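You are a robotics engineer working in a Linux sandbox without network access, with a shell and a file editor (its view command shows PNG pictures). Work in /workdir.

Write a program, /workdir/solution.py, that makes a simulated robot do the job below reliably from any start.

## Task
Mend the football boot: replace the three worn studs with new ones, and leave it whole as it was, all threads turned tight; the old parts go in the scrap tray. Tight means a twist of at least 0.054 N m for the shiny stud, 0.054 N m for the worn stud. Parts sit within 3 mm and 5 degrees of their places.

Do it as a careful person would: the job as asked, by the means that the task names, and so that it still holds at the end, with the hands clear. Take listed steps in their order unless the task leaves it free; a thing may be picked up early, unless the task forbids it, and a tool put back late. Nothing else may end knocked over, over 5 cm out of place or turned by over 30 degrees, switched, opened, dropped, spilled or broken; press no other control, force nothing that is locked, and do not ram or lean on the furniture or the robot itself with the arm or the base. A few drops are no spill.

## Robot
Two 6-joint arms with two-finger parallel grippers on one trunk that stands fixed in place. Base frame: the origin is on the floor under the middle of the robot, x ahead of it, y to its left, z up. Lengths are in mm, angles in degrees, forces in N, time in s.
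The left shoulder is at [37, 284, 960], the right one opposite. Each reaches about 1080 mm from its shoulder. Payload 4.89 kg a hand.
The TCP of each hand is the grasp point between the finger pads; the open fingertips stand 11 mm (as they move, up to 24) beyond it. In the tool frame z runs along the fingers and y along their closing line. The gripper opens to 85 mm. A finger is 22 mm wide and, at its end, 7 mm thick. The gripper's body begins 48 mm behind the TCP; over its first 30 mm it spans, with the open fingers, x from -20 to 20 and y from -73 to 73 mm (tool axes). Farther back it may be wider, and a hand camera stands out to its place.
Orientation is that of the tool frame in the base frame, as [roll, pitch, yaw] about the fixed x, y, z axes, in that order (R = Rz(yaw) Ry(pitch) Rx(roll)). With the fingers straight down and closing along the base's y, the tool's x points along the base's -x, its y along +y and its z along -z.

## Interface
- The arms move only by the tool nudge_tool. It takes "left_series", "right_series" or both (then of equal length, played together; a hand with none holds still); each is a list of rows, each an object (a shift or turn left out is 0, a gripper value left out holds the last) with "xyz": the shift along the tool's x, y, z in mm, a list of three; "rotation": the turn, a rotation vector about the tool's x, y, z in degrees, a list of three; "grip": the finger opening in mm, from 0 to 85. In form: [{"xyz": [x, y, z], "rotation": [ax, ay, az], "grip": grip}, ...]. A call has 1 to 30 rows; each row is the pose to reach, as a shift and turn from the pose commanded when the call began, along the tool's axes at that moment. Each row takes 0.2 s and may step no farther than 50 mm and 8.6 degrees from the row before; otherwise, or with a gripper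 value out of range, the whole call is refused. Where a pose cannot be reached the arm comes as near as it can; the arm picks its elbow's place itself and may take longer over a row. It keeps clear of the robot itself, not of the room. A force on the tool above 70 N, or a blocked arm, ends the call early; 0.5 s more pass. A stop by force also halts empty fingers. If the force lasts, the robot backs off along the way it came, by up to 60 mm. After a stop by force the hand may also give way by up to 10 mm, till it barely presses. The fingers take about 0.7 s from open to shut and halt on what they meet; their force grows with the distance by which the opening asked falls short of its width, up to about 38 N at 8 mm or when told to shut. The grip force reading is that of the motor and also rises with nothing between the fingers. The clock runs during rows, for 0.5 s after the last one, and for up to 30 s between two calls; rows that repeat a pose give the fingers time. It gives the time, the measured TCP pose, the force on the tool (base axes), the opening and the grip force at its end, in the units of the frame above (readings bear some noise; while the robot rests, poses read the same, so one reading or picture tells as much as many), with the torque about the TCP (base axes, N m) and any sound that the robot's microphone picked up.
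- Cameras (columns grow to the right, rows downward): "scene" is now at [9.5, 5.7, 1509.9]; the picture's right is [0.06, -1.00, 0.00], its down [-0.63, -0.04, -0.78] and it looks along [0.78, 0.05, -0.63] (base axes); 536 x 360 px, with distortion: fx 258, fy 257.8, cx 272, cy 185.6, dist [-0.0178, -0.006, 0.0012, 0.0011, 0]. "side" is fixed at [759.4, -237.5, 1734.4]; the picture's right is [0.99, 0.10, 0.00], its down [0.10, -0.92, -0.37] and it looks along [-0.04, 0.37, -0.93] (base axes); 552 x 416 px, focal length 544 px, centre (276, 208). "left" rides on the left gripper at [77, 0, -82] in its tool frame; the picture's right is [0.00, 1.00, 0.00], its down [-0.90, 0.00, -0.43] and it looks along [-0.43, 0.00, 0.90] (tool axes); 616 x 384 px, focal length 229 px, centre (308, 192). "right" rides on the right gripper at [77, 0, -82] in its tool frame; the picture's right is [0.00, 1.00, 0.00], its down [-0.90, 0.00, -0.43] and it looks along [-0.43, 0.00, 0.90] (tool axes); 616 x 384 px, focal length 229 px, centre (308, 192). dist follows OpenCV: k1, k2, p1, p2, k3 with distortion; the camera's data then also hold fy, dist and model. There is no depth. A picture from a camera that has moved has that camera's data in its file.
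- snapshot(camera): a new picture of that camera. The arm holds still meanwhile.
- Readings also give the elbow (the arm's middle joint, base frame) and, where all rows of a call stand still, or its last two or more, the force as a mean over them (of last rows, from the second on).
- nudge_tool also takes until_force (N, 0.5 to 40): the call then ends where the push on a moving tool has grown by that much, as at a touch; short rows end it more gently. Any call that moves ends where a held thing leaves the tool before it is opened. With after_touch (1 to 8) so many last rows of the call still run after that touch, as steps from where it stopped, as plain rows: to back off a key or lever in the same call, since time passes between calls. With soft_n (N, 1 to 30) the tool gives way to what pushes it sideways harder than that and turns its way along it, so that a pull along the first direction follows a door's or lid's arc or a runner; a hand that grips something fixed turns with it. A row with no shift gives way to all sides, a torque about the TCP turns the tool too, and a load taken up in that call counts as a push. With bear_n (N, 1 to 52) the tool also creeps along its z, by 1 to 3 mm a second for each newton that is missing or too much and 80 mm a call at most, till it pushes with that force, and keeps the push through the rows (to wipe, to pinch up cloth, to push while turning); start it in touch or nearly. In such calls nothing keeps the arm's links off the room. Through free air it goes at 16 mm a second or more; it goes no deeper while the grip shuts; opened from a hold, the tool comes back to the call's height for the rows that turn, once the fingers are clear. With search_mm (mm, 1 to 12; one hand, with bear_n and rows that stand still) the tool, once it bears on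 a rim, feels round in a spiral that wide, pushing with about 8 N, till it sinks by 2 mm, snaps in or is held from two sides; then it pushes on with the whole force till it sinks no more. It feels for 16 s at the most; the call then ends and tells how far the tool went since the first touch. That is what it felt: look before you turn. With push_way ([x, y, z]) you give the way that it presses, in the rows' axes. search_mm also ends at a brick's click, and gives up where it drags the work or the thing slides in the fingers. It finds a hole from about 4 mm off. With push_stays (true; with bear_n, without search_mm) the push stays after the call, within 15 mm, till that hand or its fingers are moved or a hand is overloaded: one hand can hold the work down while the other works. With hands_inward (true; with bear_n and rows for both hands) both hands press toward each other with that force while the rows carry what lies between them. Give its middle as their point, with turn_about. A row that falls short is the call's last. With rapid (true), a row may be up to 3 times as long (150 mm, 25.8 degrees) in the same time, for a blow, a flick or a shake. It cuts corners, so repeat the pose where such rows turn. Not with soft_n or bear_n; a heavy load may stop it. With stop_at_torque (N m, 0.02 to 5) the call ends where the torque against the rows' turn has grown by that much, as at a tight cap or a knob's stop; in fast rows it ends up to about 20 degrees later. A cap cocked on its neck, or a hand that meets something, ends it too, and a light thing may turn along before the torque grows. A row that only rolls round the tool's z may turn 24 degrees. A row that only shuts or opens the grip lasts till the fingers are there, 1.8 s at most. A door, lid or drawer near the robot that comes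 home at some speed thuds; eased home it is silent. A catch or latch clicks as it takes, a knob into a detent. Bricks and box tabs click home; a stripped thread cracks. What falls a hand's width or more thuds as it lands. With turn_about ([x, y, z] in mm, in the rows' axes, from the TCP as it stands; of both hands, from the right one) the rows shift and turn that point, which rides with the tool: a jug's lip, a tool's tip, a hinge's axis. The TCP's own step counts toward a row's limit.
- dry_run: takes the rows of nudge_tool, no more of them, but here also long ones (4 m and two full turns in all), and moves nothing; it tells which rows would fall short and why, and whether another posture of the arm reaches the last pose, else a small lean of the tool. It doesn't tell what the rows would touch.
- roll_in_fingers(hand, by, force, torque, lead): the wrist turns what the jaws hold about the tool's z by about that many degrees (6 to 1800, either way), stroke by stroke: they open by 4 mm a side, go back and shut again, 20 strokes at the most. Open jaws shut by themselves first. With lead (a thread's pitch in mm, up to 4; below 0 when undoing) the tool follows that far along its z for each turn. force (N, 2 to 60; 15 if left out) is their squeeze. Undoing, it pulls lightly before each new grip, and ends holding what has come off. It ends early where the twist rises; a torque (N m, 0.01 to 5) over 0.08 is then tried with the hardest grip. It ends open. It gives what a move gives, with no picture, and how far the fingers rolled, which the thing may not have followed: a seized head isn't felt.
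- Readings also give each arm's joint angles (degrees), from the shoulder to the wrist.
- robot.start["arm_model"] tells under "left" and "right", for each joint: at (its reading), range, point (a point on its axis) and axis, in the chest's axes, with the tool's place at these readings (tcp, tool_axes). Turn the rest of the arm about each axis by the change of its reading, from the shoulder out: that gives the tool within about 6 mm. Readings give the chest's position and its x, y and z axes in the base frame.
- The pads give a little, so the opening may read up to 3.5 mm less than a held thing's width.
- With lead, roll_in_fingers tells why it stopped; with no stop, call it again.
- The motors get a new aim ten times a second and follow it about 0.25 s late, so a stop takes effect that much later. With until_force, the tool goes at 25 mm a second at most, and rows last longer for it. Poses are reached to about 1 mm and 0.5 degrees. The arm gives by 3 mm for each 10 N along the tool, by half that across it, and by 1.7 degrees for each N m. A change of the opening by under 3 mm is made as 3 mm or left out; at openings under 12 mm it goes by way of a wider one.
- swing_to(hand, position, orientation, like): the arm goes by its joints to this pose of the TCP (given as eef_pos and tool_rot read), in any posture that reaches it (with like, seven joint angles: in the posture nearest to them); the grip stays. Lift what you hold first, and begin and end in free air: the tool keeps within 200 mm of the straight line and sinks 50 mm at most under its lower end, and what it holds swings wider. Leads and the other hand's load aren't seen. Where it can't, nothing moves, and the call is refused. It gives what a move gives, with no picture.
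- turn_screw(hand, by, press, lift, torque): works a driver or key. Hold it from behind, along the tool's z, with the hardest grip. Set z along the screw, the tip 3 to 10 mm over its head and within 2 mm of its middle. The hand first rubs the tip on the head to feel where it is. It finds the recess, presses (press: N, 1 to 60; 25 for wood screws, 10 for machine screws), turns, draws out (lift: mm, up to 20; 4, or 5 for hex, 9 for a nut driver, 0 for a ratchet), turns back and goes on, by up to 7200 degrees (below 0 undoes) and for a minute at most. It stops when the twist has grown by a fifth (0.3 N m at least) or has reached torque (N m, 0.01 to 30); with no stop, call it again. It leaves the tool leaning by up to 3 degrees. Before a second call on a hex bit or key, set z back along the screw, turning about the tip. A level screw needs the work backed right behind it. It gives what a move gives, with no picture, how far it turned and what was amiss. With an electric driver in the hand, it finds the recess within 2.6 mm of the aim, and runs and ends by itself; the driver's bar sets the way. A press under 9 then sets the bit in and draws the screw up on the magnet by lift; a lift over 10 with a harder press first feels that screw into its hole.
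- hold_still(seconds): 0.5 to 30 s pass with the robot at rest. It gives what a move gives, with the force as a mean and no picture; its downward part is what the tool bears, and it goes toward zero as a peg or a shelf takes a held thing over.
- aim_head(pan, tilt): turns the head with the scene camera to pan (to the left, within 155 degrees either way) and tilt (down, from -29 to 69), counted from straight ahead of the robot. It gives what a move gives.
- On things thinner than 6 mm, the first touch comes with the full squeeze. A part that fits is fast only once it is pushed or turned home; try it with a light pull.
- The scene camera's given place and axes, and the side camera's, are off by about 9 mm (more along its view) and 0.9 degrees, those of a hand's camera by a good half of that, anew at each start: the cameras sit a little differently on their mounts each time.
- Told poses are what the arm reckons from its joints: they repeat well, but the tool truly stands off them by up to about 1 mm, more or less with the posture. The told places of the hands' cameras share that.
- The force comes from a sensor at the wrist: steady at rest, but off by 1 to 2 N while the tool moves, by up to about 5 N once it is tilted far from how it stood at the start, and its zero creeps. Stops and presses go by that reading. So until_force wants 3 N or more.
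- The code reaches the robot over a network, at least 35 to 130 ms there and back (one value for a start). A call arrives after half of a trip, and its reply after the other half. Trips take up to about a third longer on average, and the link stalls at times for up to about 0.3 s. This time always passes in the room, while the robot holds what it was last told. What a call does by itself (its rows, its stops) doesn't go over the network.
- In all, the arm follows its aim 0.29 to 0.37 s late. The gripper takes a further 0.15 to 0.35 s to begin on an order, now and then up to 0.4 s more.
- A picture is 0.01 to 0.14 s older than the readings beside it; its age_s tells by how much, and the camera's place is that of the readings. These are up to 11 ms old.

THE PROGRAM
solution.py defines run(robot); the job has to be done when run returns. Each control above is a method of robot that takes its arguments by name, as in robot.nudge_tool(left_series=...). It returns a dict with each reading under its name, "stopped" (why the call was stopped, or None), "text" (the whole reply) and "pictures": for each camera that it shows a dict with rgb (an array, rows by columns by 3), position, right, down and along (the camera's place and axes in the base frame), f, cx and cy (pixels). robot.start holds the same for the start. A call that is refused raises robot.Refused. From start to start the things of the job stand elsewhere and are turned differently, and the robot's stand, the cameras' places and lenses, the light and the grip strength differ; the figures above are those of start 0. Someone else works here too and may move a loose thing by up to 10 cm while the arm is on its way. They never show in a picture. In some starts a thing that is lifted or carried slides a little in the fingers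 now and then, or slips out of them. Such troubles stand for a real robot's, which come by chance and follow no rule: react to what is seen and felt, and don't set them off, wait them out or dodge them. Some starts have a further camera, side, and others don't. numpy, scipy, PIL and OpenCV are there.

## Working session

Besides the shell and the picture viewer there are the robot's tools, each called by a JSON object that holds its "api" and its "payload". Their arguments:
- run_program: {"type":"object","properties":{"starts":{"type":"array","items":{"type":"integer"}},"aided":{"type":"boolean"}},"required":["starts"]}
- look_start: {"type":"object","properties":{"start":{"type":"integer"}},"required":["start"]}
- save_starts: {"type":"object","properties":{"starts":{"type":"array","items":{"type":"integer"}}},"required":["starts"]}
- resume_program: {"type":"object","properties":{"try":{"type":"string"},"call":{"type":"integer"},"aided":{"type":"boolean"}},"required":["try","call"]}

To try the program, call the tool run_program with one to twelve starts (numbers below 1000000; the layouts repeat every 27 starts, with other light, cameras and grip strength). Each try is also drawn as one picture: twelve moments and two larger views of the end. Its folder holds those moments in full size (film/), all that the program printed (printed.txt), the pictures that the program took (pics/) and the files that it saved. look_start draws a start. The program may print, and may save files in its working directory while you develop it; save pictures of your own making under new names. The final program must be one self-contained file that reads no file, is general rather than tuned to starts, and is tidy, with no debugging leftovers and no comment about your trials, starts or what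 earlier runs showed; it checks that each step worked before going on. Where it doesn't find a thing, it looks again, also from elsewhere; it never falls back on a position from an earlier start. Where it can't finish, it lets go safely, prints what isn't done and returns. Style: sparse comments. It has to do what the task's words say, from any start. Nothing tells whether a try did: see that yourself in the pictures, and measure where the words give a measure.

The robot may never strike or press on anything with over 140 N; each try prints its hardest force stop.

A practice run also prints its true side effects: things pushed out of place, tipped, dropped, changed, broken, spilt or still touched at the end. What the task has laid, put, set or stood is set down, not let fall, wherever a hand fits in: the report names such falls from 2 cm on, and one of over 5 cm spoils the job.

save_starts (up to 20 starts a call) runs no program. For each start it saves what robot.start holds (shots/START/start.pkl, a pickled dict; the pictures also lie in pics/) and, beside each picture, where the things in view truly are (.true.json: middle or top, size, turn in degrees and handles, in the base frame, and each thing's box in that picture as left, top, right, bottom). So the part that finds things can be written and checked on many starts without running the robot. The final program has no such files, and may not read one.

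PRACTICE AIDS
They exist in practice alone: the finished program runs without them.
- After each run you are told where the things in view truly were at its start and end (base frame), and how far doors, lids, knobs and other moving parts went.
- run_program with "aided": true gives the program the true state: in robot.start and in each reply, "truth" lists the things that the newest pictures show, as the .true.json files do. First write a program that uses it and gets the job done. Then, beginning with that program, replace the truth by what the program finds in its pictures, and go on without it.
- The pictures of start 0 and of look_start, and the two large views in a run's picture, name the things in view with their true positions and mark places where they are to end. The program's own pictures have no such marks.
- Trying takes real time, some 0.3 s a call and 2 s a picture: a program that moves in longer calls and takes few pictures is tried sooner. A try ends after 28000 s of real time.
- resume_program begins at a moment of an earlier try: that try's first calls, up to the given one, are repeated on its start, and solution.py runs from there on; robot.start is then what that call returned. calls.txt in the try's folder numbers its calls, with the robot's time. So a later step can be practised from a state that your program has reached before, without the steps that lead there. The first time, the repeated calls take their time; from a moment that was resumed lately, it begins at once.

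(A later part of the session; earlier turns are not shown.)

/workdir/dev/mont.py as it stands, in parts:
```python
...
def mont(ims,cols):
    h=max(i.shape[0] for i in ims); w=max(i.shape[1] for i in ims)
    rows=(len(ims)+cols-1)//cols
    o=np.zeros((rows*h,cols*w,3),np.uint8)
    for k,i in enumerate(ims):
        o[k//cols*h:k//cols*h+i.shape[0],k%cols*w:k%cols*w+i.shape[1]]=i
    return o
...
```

```bash
cd /workdir && cat > dev/summ.py <<'E'
import pickle, json, glob, os, sys
for i in range(30):
    s=pickle.load(open(f'shots/{i}/start.pkl','rb'))
    th={}
    for f in glob.glob(f'shots/{i}/pics/*.true.json'):
        for t in json.load(open(f))['things']:
            k=(t['name'],tuple(t.get('centre',t.get('top',[0]))))
            th[k]=t
    print('== ',i,list(s['pictures'])[3:],s['left_eef_pos'],s['right_eef_pos'])
    o=[]
    for k in sorted(th):
        t=th[k]
        if 'stud' in k[0]:
            o.append('%s%s'%(k[0][0],[int(x) for x in k[1]])+ (' y%d t%d'%(t['yaw'],t['tilt']) if k[1][2]<850 or t['tilt'] or t['yaw'] else ''))
        elif 'tray' in k[0] or 'boot' in k[0] or 'size' not in t: print('    ',{a:b for a,b in t.items() if a!='box'})
    print('    ','; '.join(o))
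E
python3 dev/summ.py
```

```text
==  0 ['side'] [521.4, 205.0, 1157.1] [520.9, -207.1, 1199.7]
     {'name': 'scrap tray', 'top': [818.0, 155.0, 745.0], 'size': [114.0, 84.0], 'yaw': 0.0}
     s[716, 35, 909]; s[819, -56, 751] y109 t113; s[826, -146, 749] y-169 t90; s[831, -14, 909]; s[860, -143, 749] y176 t90; s[891, 41, 909]; w[716, -6, 906]; w[831, 44, 906]; w[891, -13, 906]
==  1 ['side'] [559.8, 255.5, 1140.0] [550.3, -107.0, 1111.2]
     {'name': 'football boot', 'centre': [818.0, 115.0, 822.0], 'size': [269.0, 120.0, 161.0], 'yaw': 0.0, 'tilt': 0, 'foot_top_z': [741.0, 902.0]}
     {'name': 'scrap tray', 'top': [835.0, 258.0, 745.0], 'size': [114.0, 84.0], 'yaw': 0.0}
     s[716, 135, 909]; s[732, 36, 749] y125 t90; s[831, 86, 909]; s[884, 44, 749] y79 t90; s[891, 141, 909]; s[903, -16, 749] y97 t90; w[716, 94, 906]; w[831, 144, 906]; w[891, 87, 906]
==  2 ['side'] [588.7, 272.7, 1108.3] [591.3, -280.0, 1103.8]
     {'name': 'scrap tray', 'top': [818.0, 155.0, 745.0], 'size': [114.0, 84.0], 'yaw': 0.0}
     s[716, 35, 909]; s[773, -105, 768] y-90 t0; s[831, -14, 909]; s[863, -105, 768] y-90 t0; s[887, -56, 751] y66 t115; s[891, 41, 909]; w[716, -6, 906]; w[831, 44, 906]; w[891, -13, 906]
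==  3 ['side'] [520.5, 208.2, 1199.5] [501.4, -250.9, 1187.0]
     {'name': 'scrap tray', 'top': [818.0, 105.0, 745.0], 'size': [114.0, 84.0], 'yaw': 0.0}
     s[716, -15, 909]; s[773, -194, 749] y-38 t90; s[831, -64, 909]; s[875, -119, 749] y168 t90; s[891, -9, 909]; s[896, -190, 749] y-38 t90; w[716, -56, 906]; w[831, -6, 906]; w[891, -63, 906]
==  4 ['side'] [591.0, 208.8, 1120.6] [559.2, -348.8, 1191.2]
     {'name': 'brown carton back bottom flap', 'centre': [679.0, 340.0, 752.0], 'handles': [[644.0, 301.0, 752.0]], 'moves': 'turns', 'axis': [0.0, -1.0, 0.0], 'pivot': [722.0, 340.0, 752.0], 'now': 0.0, 'shut_open': [90.0, 0.0]}
     {'name': 'brown carton back wall', 'centre': [773.0, 340.0, 752.0], 'moves': 'turns', 'axis': [-1.0, 0.0, 0.0], 'pivot': [773.0, 220.0, 750.0], 'now': 178.0, 'shut_open': [90.0, 0.0]}
     {'name': 'brown carton right bottom flap', 'centre': [683.0, 305.0, 745.0], 'handles': [[648.0, 332.0, 744.0]], 'moves': 'turns', 'axis': [0.0, 1.0, -0.03], 'pivot': [726.0, 305.0, 745.0], 'now': -0.0, 'shut_open': [90.0, 0.0]}
     {'name': 'brown carton right wall', 'centre': [773.0, 305.0, 745.0], 'moves': 'turns', 'axis': [-1.0, 0.0, 0.0], 'pivot': [773.0, 390.0, 743.0], 'now': 2.0, 'shut_open': [90.0, 0.0]}
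     {'name': 'scrap tray', 'top': [794.0, 65.0, 745.0], 'size': [114.0, 84.0], 'yaw': 0.0}
     s[716, -65, 909]; s[784, -247, 749] y-54 t90; s[831, -114, 909]; s[891, -59, 909]; s[901, -217, 749] y-74 t90; s[903, -176, 749] y94 t90; w[716, -106, 906]; w[831, -56, 906]; w[891, -113, 906]
==  5 ['side'] [526.3, 191.1, 1114.2] [518.1, -321.2, 1190.2]
     {'name': 'brown carton back bottom flap', 'centre': [679.0, 340.0, 752.0], 'handles': [[645.0, 301.0, 752.0]], 'moves': 'turns', 'axis': [0.0, -1.0, 0.0], 'pivot': [722.0, 340.0, 752.0], 'now': 0.0, 'shut_open': [90.0, 0.0]}
     {'name': 'brown carton right bottom flap', 'centre': [683.0, 305.0, 745.0], 'handles': [[648.0, 332.0, 744.0]], 'moves': 'turns', 'axis': [0.0, 1.0, -0.03], 'pivot': [726.0, 305.0, 745.0], 'now': -0.0, 'shut_open': [90.0, 0.0]}
     {'name': 'scrap tray', 'top': [818.0, 55.0, 745.0], 'size': [114.0, 84.0], 'yaw': 0.0}
     s[716, -65, 909]; s[781, -245, 749] y-176 t90; s[794, -164, 749] y-116 t90; s[831, -114, 909]; s[852, -246, 749] y-122 t90; s[891, -59, 909]; w[716, -106, 906]; w[831, -56, 906]; w[891, -113, 906]
==  6 ['side'] [515.9, 219.9, 1170.1] [520.4, -207.6, 1156.5]
     {'name': 'scrap tray', 'top': [847.0, 160.0, 745.0], 'size': [114.0, 84.0], 'yaw': 1.0}
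     s[716, 35, 909]; s[818, -105, 768] y-90 t0; s[831, -14, 909]; s[891, 41, 909]; s[899, -73, 749] y-27 t90; s[904, -141, 749] y-50 t90; w[716, -6, 906]; w[831, 44, 906]; w[891, -13, 906]
==  7 ['side'] [551.9, 98.5, 1098.6] [504.0, -246.7, 1094.1]
     {'name': 'football boot', 'centre': [818.0, -85.0, 822.0], 'size': [269.0, 120.0, 161.0], 'yaw': 0.0, 'tilt': 0, 'foot_top_z': [741.0, 902.0]}
     {'name': 'scrap tray', 'top': [838.0, 64.0, 745.0], 'size': [114.0, 84.0], 'yaw': -2.0}
     s[716, -65, 909]; s[740, -232, 749] y-32 t90; s[790, -241, 749] y-64 t90; s[831, -114, 909]; s[878, -233, 749] y-91 t90; s[891, -59, 909]; w[716, -106, 906]; w[831, -56, 906]; w[891, -113, 906]
==  8 ['side'] [570.7, 246.5, 1099.9] [594.7, -319.0, 1128.9]
     {'name': 'scrap tray', 'top': [843.0, 159.0, 745.0], 'size': [114.0, 84.0], 'yaw': -4.0}
     s[716, 35, 909]; s[733, -83, 749] y100 t90; s[831, -14, 909]; s[863, -105, 768] y-90 t0; s[881, -68, 750] y-87 t105; s[891, 41, 909]; w[716, -6, 906]; w[831, 44, 906]; w[891, -13, 906]
==  9 ['side'] [494.9, 264.1, 1092.6] [507.6, -236.7, 1178.1]
     {'name': 'brown carton back bottom flap', 'centre': [679.0, 440.0, 752.0], 'handles': [[645.0, 401.0, 752.0]], 'moves': 'turns', 'axis': [0.0, -1.0, 0.0], 'pivot': [723.0, 440.0, 752.0], 'now': 0.0, 'shut_open': [90.0, 0.0]}
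     {'name': 'brown carton right bottom flap', 'centre': [683.0, 405.0, 745.0], 'handles': [[648.0, 432.0, 744.0]], 'moves': 'turns', 'axis': [0.0, 1.0, -0.03], 'pivot': [726.0, 405.0, 745.0], 'now': -0.0, 'shut_open': [90.0, 0.0]}
     {'name': 'scrap tray', 'top': [844.0, 155.0, 745.0], 'size': [114.0, 84.0], 'yaw': 1.0}
     s[716, 35, 909]; s[730, -117, 749] y-38 t90; s[775, -143, 749] y71 t90; s[827, -66, 749] y57 t90; s[831, -14, 909]; s[891, 41, 909]; w[716, -6, 906]; w[831, 44, 906]; w[891, -13, 906]
==  10 ['side'] [585.6, 176.1, 1117.6] [650.9, -307.5, 1111.6]
     {'name': 'scrap tray', 'top': [818.0, 155.0, 745.0], 'size': [114.0, 84.0], 'yaw': 0.0}
     s[716, 35, 909]; s[759, -137, 749] y29 t90; s[814, -149, 749] y-68 t90; s[831, -14, 909]; s[884, -126, 752] y-84 t125; s[891, 41, 909]; w[716, -6, 906]; w[831, 44, 906]; w[891, -13, 906]
==  11 ['side'] [560.4, 354.5, 1116.8] [459.6, -117.5, 1196.1]
     {'name': 'brown carton back bottom flap', 'centre': [679.0, 540.0, 752.0], 'handles': [[644.0, 501.0, 752.0]], 'moves': 'turns', 'axis': [0.0, -1.0, 0.0], 'pivot': [722.0, 540.0, 752.0], 'now': 0.0, 'shut_open': [90.0, 0.0]}
     {'name': 'brown carton right bottom flap', 'centre': [683.0, 505.0, 745.0], 'handles': [[648.0, 532.0, 744.0]], 'moves': 'turns', 'axis': [0.0, 1.0, -0.03], 'pivot': [726.0, 505.0, 745.0], 'now': -0.0, 'shut_open': [90.0, 0.0]}
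     {'name': 'football boot', 'centre': [818.0, 115.0, 822.0], 'size': [269.0, 120.0, 161.0], 'yaw': 0.0, 'tilt': 0, 'foot_top_z': [741.0, 902.0]}
     {'name': 'scrap tray', 'top': [818.0, 255.0, 745.0], 'size': [114.0, 84.0], 'yaw': 0.0}
     s[716, 135, 909]; s[827, 35, 749] y43 t90; s[831, 86, 909]; s[853, -42, 750] y-61 t85; s[891, 141, 909]; s[901, -2, 749] y-92 t90; w[716, 94, 906]; w[831, 144, 906]; w[891, 87, 906]
==  12 ['side'] [512.6, 226.7, 1198.9] [517.6, -214.6, 1100.9]
     {'name': 'football boot', 'centre': [818.0, -35.0, 822.0], 'size': [269.0, 120.0, 161.0], 'yaw': 0.0, 'tilt': 0, 'foot_top_z': [741.0, 902.0]}
     {'name': 'scrap tray', 'top': [805.0, 114.0, 745.0], 'size': [114.0, 84.0], 'yaw': -1.0}
     s[716, -15, 909]; s[784, -177, 749] y-162 t90; s[831, -64, 909]; s[834, -206, 748] y-170 t90; s[869, -187, 749] y159 t90; s[891, -9, 909]; w[716, -56, 906]; w[831, -6, 906]; w[891, -63, 906]
==  13 ['side'] [577.4, 338.1, 1117.3] [525.4, -196.3, 1171.5]
     {'name': 'brown carton back bottom flap', 'centre': [679.0, 490.0, 752.0], 'handles': [[645.0, 451.0, 752.0]], 'moves': 'turns', 'axis': [0.0, -1.0, 0.0], 'pivot': [723.0, 490.0, 752.0], 'now': 0.0, 'shut_open': [90.0, 0.0]}
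     {'name': 'brown carton right bottom flap', 'centre': [683.0, 455.0, 745.0], 'handles': [[648.0, 482.0, 744.0]], 'moves': 'turns', 'axis': [0.0, 1.0, -0.03], 'pivot': [726.0, 455.0, 745.0], 'now': -0.0, 'shut_open': [90.0, 0.0]}
     {'name': 'brown carton right wall', 'centre': [773.0, 454.0, 745.0], 'moves': 'turns', 'axis': [-1.0, 0.0, 0.0], 'pivot': [773.0, 540.0, 743.0], 'now': 2.0, 'shut_open': [90.0, 0.0]}
     {'name': 'scrap tray', 'top': [818.0, 205.0, 745.0], 'size': [114.0, 84.0], 'yaw': 0.0}
     s[716, 85, 909]; s[739, -73, 751] y111 t112; s[748, -18, 752] y102 t69; s[831, 36, 909]; s[837, -15, 749] y79 t90; s[891, 91, 909]; w[716, 44, 906]; w[831, 94, 906]; w[891, 37, 906]
==  14 ['side'] [599.8, 231.0, 1132.6] [527.9, -188.7, 1116.1]
     {'name': 'football boot', 'centre': [818.0, 65.0, 822.0], 'size': [269.0, 120.0, 161.0], 'yaw': 0.0, 'tilt': 0, 'foot_top_z': [741.0, 902.0]}
     {'name': 'scrap tray', 'top': [838.0, 213.0, 745.0], 'size': [114.0, 84.0], 'yaw': 1.0}
     s[716, 85, 909]; s[761, -89, 749] y115 t90; s[789, -18, 749] y176 t90; s[831, 36, 909]; s[839, -21, 751] y5 t111; s[891, 91, 909]; w[716, 44, 906]; w[831, 94, 906]; w[891, 37, 906]
==  15 ['side'] [529.4, 184.2, 1102.6] [568.7, -191.2, 1124.6]
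     {'name': 'football boot', 'centre': [818.0, 15.0, 822.0], 'size': [269.0, 120.0, 161.0], 'yaw': 0.0, 'tilt': 0, 'foot_top_z': [741.0, 902.0]}
     {'name': 'scrap tray', 'top': [818.0, 155.0, 745.0], 'size': [114.0, 84.0], 'yaw': 0.0}
     s[716, 35, 909]; s[781, -134, 749] y3 t90; s[820, -145, 749] y-4 t90; s[831, -14, 909]; s[891, 41, 909]; s[895, -143, 749] y69 t90; w[716, -6, 906]; w[831, 44, 906]; w[891, -13, 906]
==  16 ['side'] [474.4, 11.3, 1143.7] [421.7, -497.3, 1110.2]
     {'name': 'scrap tray', 'top': [951.0, -294.0, 745.0], 'size': [114.0, 84.0], 'yaw': -45.0}
     s[743, -520, 749] y160 t90; s[744, -269, 909] y-45 t0; s[767, -424, 749] y22 t90; s[785, -481, 750] y-69 t106; s[790, -385, 909] y-45 t0; s[871, -389, 909] y-45 t0; w[715, -298, 906] y-45 t0; w[831, -344, 906] y-45 t0; w[833, -427, 906] y-45 t0
==  17 ['side'] [451.7, 143.8, 1196.0] [555.0, -336.8, 1181.7]
     {'name': 'scrap tray', 'top': [836.0, 113.0, 745.0], 'size': [114.0, 84.0], 'yaw': 2.0}
     s[716, -15, 909]; s[731, -127, 749] y30 t90; s[799, -195, 749] y126 t90; s[831, -64, 909]; s[862, -120, 753] y92 t128; s[891, -9, 909]; w[716, -56, 906]; w[831, -6, 906]; w[891, -63, 906]
==  18 ['side'] [604.3, 329.1, 1138.0] [462.0, -108.9, 1174.6]
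     {'name': 'brown carton back bottom flap', 'centre': [679.0, 540.0, 752.0], 'handles': [[644.0, 501.0, 752.0]], 'moves': 'turns', 'axis': [0.0, -1.0, 0.0], 'pivot': [722.0, 540.0, 752.0], 'now': 0.0, 'shut_open': [90.0, 0.0]}
     {'name': 'brown carton right bottom flap', 'centre': [683.0, 505.0, 745.0], 'handles': [[648.0, 532.0, 744.0]], 'moves': 'turns', 'axis': [0.0, 1.0, -0.03], 'pivot': [726.0, 505.0, 745.0], 'now': -0.0, 'shut_open': [90.0, 0.0]}
     {'name': 'football boot', 'centre': [818.0, 115.0, 822.0], 'size': [269.0, 120.0, 161.0], 'yaw': 0.0, 'tilt': 0, 'foot_top_z': [741.0, 902.0]}
     {'name': 'scrap tray', 'top': [818.0, 255.0, 745.0], 'size': [114.0, 84.0], 'yaw': 0.0}
     s[716, 135, 909]; s[751, 33, 749] y87 t90; s[785, -43, 749] y7 t90; s[831, 86, 909]; s[891, 141, 909]; s[903, -2, 749] y6 t90; w[716, 94, 906]; w[831, 144, 906]; w[891, 87, 906]
==  19 ['side'] [580.7, 396.5, 1140.1] [538.8, -156.5, 1162.0]
     {'name': 'brown carton back bottom flap', 'centre': [679.0, 540.0, 752.0], 'handles': [[645.0, 501.0, 752.0]], 'moves': 'turns', 'axis': [0.0, -1.0, 0.0], 'pivot': [723.0, 540.0, 752.0], 'now': 0.0, 'shut_open': [90.0, 0.0]}
     {'name': 'brown carton right bottom flap', 'centre': [683.0, 505.0, 745.0], 'handles': [[649.0, 532.0, 744.0]], 'moves': 'turns', 'axis': [0.0, 1.0, -0.03], 'pivot': [726.0, 505.0, 745.0], 'now': -0.0, 'shut_open': [90.0, 0.0]}
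     {'name': 'scrap tray', 'top': [839.0, 255.0, 745.0], 'size': [114.0, 84.0], 'yaw': 0.0}
     s[716, 135, 909]; s[748, 31, 749] y127 t90; s[806, 31, 749] y-171 t90; s[831, 86, 909]; s[852, 34, 749] y-131 t90; s[891, 141, 909]; w[716, 94, 906]; w[831, 144, 906]; w[891, 87, 906]
==  20 ['side'] [508.1, 234.8, 1176.5] [594.0, -323.7, 1110.9]
     {'name': 'scrap tray', 'top': [846.0, 166.0, 745.0], 'size': [114.0, 84.0], 'yaw': 0.0}
     s[716, 35, 909]; s[762, -55, 754] y102 t173; s[808, -158, 748] y-83 t90; s[831, -14, 909]; s[852, -145, 749] y-147 t90; s[891, 41, 909]; w[716, -6, 906]; w[831, 44, 906]; w[891, -13, 906]
==  21 ['side'] [602.1, 332.4, 1115.2] [549.0, -110.5, 1093.0]
     {'name': 'football boot', 'centre': [819.0, 115.0, 822.0], 'size': [269.0, 120.0, 161.0], 'yaw': 0.0, 'tilt': 0, 'foot_top_z': [741.0, 902.0]}
     {'name': 'scrap tray', 'top': [858.0, 258.0, 745.0], 'size': [114.0, 84.0], 'yaw': -1.0}
     s[716, 135, 909]; s[769, 31, 751] y80 t75; s[806, -43, 749] y57 t90; s[831, 86, 909]; s[891, 141, 909]; s[902, -28, 749] y-149 t90; w[716, 94, 906]; w[831, 144, 906]; w[891, 87, 906]
==  22 ['side'] [519.7, 209.5, 1113.4] [552.8, -233.6, 1159.6]
     {'name': 'football boot', 'centre': [818.0, 15.0, 822.0], 'size': [269.0, 120.0, 161.0], 'yaw': 0.0, 'tilt': 0, 'foot_top_z': [741.0, 902.0]}
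     {'name': 'scrap tray', 'top': [879.0, 158.0, 745.0], 'size': [114.0, 84.0], 'yaw': 1.0}
     s[716, 35, 909]; s[732, -89, 749] y-78 t90; s[780, -168, 748] y26 t90; s[831, -14, 909]; s[891, 41, 909]; s[909, -82, 750] y9 t106; w[716, -6, 906]; w[831, 44, 906]; w[891, -13, 906]
==  23 ['side'] [518.3, 214.5, 1162.3] [515.8, -219.3, 1182.1]
     {'name': 'scrap tray', 'top': [818.0, 155.0, 745.0], 'size': [114.0, 84.0], 'yaw': 0.0}
     s[715, -129, 749] y-120 t90; s[716, 35, 909]; s[818, -105, 768] y-90 t0; s[831, -14, 909]; s[891, 41, 909]; s[903, -119, 749] y-154 t90; w[716, -6, 906]; w[831, 44, 906]; w[891, -13, 906]
==  24 ['side'] [528.7, 186.3, 1141.2] [525.3, -196.3, 1198.4]
     {'name': 'scrap tray', 'top': [829.0, 159.0, 745.0], 'size': [114.0, 84.0], 'yaw': -4.0}
     s[716, 35, 909]; s[755, -104, 768] y-92 t0; s[828, -146, 749] y94 t90; s[831, -14, 909]; s[881, -136, 749] y179 t90; s[891, 41, 909]; w[716, -6, 906]; w[831, 44, 906]; w[891, -13, 906]
==  25 ['side'] [477.1, 293.8, 1173.9] [539.7, -152.2, 1143.2]
     {'name': 'scrap tray', 'top': [818.0, 255.0, 745.0], 'size': [114.0, 84.0], 'yaw': 0.0}
     s[716, 135, 909]; s[741, 29, 749] y29 t90; s[819, -48, 749] y-67 t90; s[831, 86, 909]; s[851, -64, 748] y-23 t90; s[891, 141, 909]; w[716, 94, 906]; w[831, 144, 906]; w[891, 87, 906]
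==  26 ['side'] [594.7, 368.3, 1125.6] [534.0, -171.3, 1125.4]
     {'name': 'brown carton back bottom flap', 'centre': [679.0, 490.0, 752.0], 'handles': [[644.0, 451.0, 752.0]], 'moves': 'turns', 'axis': [0.0, -1.0, 0.0], 'pivot': [722.0, 490.0, 752.0], 'now': 0.0, 'shut_open': [90.0, 0.0]}
     {'name': 'brown carton right bottom flap', 'centre': [683.0, 455.0, 745.0], 'handles': [[648.0, 482.0, 744.0]], 'moves': 'turns', 'axis': [0.0, 1.0, -0.03], 'pivot': [726.0, 455.0, 745.0], 'now': -0.0, 'shut_open': [90.0, 0.0]}
     {'name': 'scrap tray', 'top': [822.0, 207.0, 745.0], 'size': [114.0, 84.0], 'yaw': 2.0}
     s[716, 85, 909]; s[731, -76, 749] y107 t90; s[760, -41, 768] y-91 t0; s[831, 36, 909]; s[886, -31, 751] y-14 t92; s[891, 91, 909]; w[716, 44, 906]; w[831, 94, 906]; w[891, 37, 906]
==  27 ['side'] [499.1, 254.9, 1107.2] [500.2, -252.3, 1189.0]
     {'name': 'brown carton back bottom flap', 'centre': [679.0, 440.0, 752.0], 'handles': [[645.0, 401.0, 752.0]], 'moves': 'turns', 'axis': [0.0, -1.0, 0.0], 'pivot': [723.0, 440.0, 752.0], 'now': 0.0, 'shut_open': [90.0, 0.0]}
     {'name': 'brown carton right bottom flap', 'centre': [683.0, 405.0, 745.0], 'handles': [[648.0, 432.0, 744.0]], 'moves': 'turns', 'axis': [0.0, 1.0, -0.03], 'pivot': [726.0, 405.0, 745.0], 'now': -0.0, 'shut_open': [90.0, 0.0]}
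     {'name': 'scrap tray', 'top': [818.0, 155.0, 745.0], 'size': [114.0, 84.0], 'yaw': 0.0}
     s[716, 35, 909]; s[819, -56, 751] y109 t113; s[826, -146, 749] y-169 t90; s[831, -14, 909]; s[860, -143, 749] y176 t90; s[891, 41, 909]; w[716, -6, 906]; w[831, 44, 906]; w[891, -13, 906]
==  28 ['side'] [568.6, 305.7, 1120.5] [520.7, -207.0, 1170.5]
     {'name': 'brown carton right bottom flap', 'centre': [683.0, 505.0, 745.0], 'handles': [[649.0, 532.0, 744.0]], 'moves': 'turns', 'axis': [0.0, 1.0, -0.03], 'pivot': [726.0, 505.0, 745.0], 'now': -0.0, 'shut_open': [90.0, 0.0]}
     {'name': 'football boot', 'centre': [819.0, 115.0, 822.0], 'size': [269.0, 120.0, 161.0], 'yaw': 0.0, 'tilt': 0, 'foot_top_z': [741.0, 902.0]}
     {'name': 'scrap tray', 'top': [835.0, 258.0, 745.0], 'size': [114.0, 84.0], 'yaw': 0.0}
     s[716, 135, 909]; s[732, 36, 749] y125 t90; s[831, 86, 909]; s[884, 43, 749] y79 t90; s[891, 141, 909]; s[903, -16, 749] y97 t90; w[716, 94, 906]; w[831, 144, 906]; w[891, 87, 906]
==  29 ['side'] [499.4, 254.7, 1194.2] [555.2, -297.5, 1133.4]
     {'name': 'scrap tray', 'top': [818.0, 155.0, 745.0], 'size': [114.0, 84.0], 'yaw': 0.0}
     s[716, 35, 909]; s[773, -105, 768] y-90 t0; s[831, -14, 909]; s[863, -105, 768] y-90 t0; s[887, -56, 751] y66 t115; s[891, 41, 909]; w[716, -6, 906]; w[831, 44, 906]; w[891, -13, 906]
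```

View /workdir/v/scene0.png

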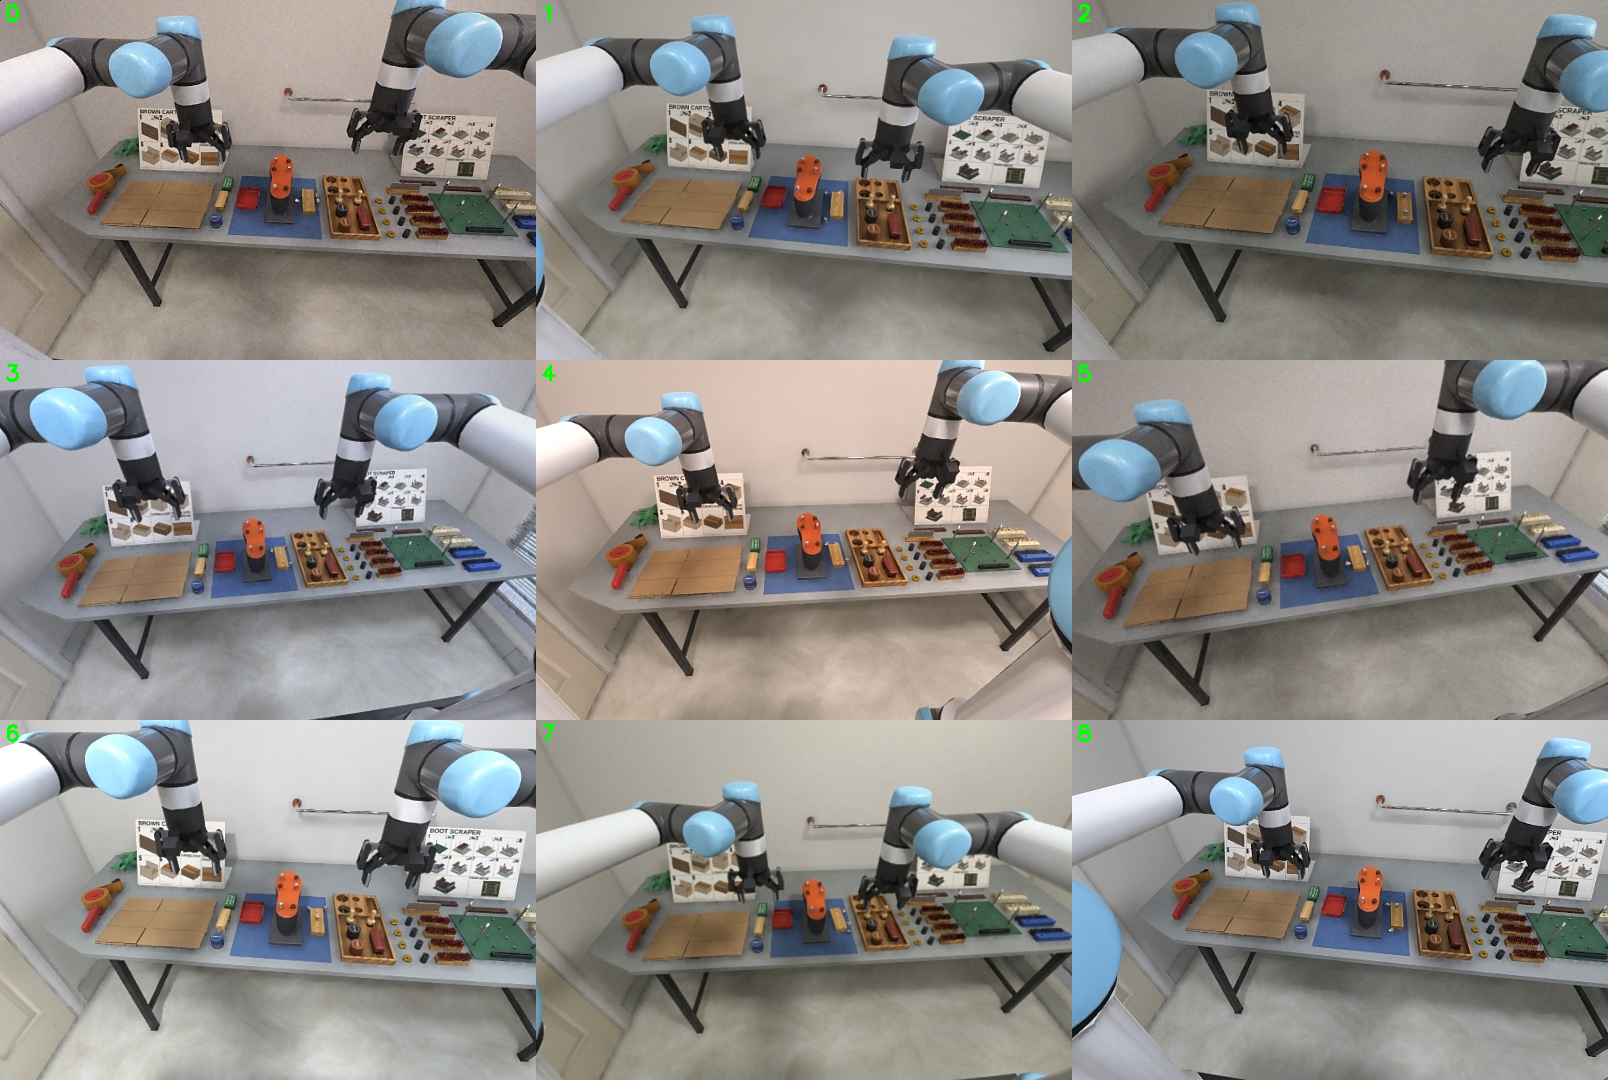

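```bash
cd /workdir && cat > dev/cam.py <<'E'
import numpy as np, cv2, json, pickle, glob
def proj(p,P):
    P=np.atleast_2d(P)-np.array(p['position'])
    x=P@np.array(p['right']);y=P@np.array(p['down']);z=P@np.array(p['along'])
    x=x/z;y=y/z
    if 'dist' in p:
        k1,k2,p1,p2,k3=p['dist'];r=x*x+y*y;g=1+k1*r+k2*r*r+k3*r**3
        x,y=x*g+2*p1*x*y+p2*(r+2*x*x),y*g+p1*(r+2*y*y)+2*p2*x*y
    return np.c_[p['f']*x+p['cx'],p.get('fy',p['f'])*y+p['cy']]
def truth(i):
    th={}
    for f in glob.glob(f'/workdir/shots/{i}/pics/*.true.json'):
        for t in json.load(open(f))['things']:
            th[(t['name'],tuple(t.get('centre',t.get('top',[0]))))]=t
    return [th[k] for k in sorted(th)]
def start(i): return pickle.load(open(f'/workdir/shots/{i}/start.pkl','rb'))
E
cat > dev/m2.py <<'E'
import sys; sys.path.insert(0,'dev')
from cam import *; from mont import mont
for g in range(3):
    ims=[]
    for i in range(g*9,g*9+9):
        s=start(i); p=s['pictures']['side']
        w=np.mean([t['centre'] for t in truth(i) if t['name']=='worn stud'],0)
        c=proj(p,[w[0],w[1]-30,780])[0]
        im=cv2.getRectSubPix(p['rgb'][:,:,::-1].copy(),(260,230),(float(c[0]),float(c[1])))
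        im=cv2.resize(im,None,fx=2,fy=2,interpolation=cv2.INTER_CUBIC)
        cv2.putText(im,str(i),(5,20),0,0.7,(0,255,0),2)
        ims.append(im)
    cv2.imwrite(f'v/side{g}.png',mont(ims,3))
for i in range(30):
    s=start(i)
    print(i,[(c,p['rgb'].shape[:2],round(p['f']), 'dist' in p) for c,p in s['pictures'].items()])
E
python3 dev/m2.py
```

```text
0 [('scene', (360, 536), 258, True), ('right', (384, 616), 229, False), ('left', (384, 616), 229, False), ('side', (416, 552), 544, False)]
1 [('scene', (360, 536), 270, True), ('right', (384, 616), 229, False), ('left', (384, 616), 229, False), ('side', (416, 552), 521, False)]
2 [('scene', (360, 536), 301, True), ('right', (384, 616), 229, False), ('left', (384, 616), 229, False), ('side', (416, 552), 518, False)]
3 [('scene', (360, 536), 238, True), ('right', (384, 616), 229, False), ('left', (384, 616), 229, False), ('side', (416, 552), 501, False)]
4 [('scene', (360, 536), 247, True), ('right', (384, 616), 229, False), ('left', (384, 616), 229, False), ('side', (416, 552), 536, False)]
5 [('scene', (360, 536), 264, True), ('right', (384, 616), 229, False), ('left', (384, 616), 229, False), ('side', (416, 552), 533, False)]
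6 [('scene', (360, 536), 274, True), ('right', (384, 616), 229, False), ('left', (384, 616), 229, False), ('side', (416, 552), 476, False)]
7 [('scene', (360, 536), 237, True), ('right', (384, 616), 229, False), ('left', (384, 616), 229, False), ('side', (416, 552), 513, False)]
8 [('scene', (360, 536), 266, True), ('right', (384, 616), 229, False), ('left', (384, 616), 229, False), ('side', (416, 552), 530, False)]
9 [('scene', (360, 536), 298, True), ('right', (384, 616), 229, False), ('left', (384, 616), 229, False), ('side', (416, 552), 549, False)]
10 [('scene', (360, 536), 294, True), ('right', (384, 616), 229, False), ('left', (384, 616), 229, False), ('side', (416, 552), 572, False)]
11 [('scene', (360, 536), 239, True), ('right', (384, 616), 229, False), ('left', (384, 616), 229, False), ('side', (416, 552), 484, False)]
12 [('scene', (360, 536), 266, True), ('right', (384, 616), 229, False), ('left', (384, 616), 229, False), ('side', (416, 552), 517, False)]
13 [('scene', (360, 536), 231, True), ('right', (384, 616), 229, False), ('left', (384, 616), 229, False), ('side', (416, 552), 547, False)]
14 [('scene', (360, 536), 288, True), ('right', (384, 616), 229, False), ('left', (384, 616), 229, False), ('side', (416, 552), 572, False)]
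15 [('scene', (360, 536), 242, True), ('right', (384, 616), 229, False), ('left', (384, 616), 229, False), ('side', (416, 552), 572, False)]
16 [('scene', (360, 536), 237, True), ('right', (384, 616), 229, False), ('left', (384, 616), 229, False), ('side', (416, 552), 572, False)]
17 [('scene', (360, 536), 298, True), ('right', (384, 616), 229, False), ('left', (384, 616), 229, False), ('side', (416, 552), 565, False)]
18 [('scene', (360, 536), 261, True), ('right', (384, 616), 229, False), ('left', (384, 616), 229, False), ('side', (416, 552), 470, False)]
19 [('scene', (360, 536), 290, True), ('right', (384, 616), 229, False), ('left', (384, 616), 229, False), ('side', (416, 552), 502, False)]
20 [('scene', (360, 536), 281, True), ('right', (384, 616), 229, False), ('left', (384, 616), 229, False), ('side', (416, 552), 465, False)]
21 [('scene', (360, 536), 266, True), ('right', (384, 616), 229, False), ('left', (384, 616), 229, False), ('side', (416, 552), 554, False)]
22 [('scene', (360, 536), 242, True), ('right', (384, 616), 229, False), ('left', (384, 616), 229, False), ('side', (416, 552), 524, False)]
23 [('scene', (360, 536), 247, True), ('right', (384, 616), 229, False), ('left', (384, 616), 229, False), ('side', (416, 552), 488, False)]
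24 [('scene', (360, 536), 242, True), ('right', (384, 616), 229, False), ('left', (384, 616), 229, False), ('side', (416, 552), 491, False)]
25 [('scene', (360, 536), 236, True), ('right', (384, 616), 229, False), ('left', (384, 616), 229, False), ('side', (416, 552), 572, False)]
26 [('scene', (360, 536), 276, True), ('right', (384, 616), 229, False), ('left', (384, 616), 229, False), ('side', (416, 552), 572, False)]
27 [('scene', (360, 536), 284, True), ('right', (384, 616), 229, False), ('left', (384, 616), 229, False), ('side', (416, 552), 516, False)]
28 [('scene', (360, 536), 297, True), ('right', (384, 616), 229, False), ('left', (384, 616), 229, False), ('side', (416, 552), 533, False)]
29 [('scene', (360, 536), 252, True), ('right', (384, 616), 229, False), ('left', (384, 616), 229, False), ('side', (416, 552), 572, False)]
```

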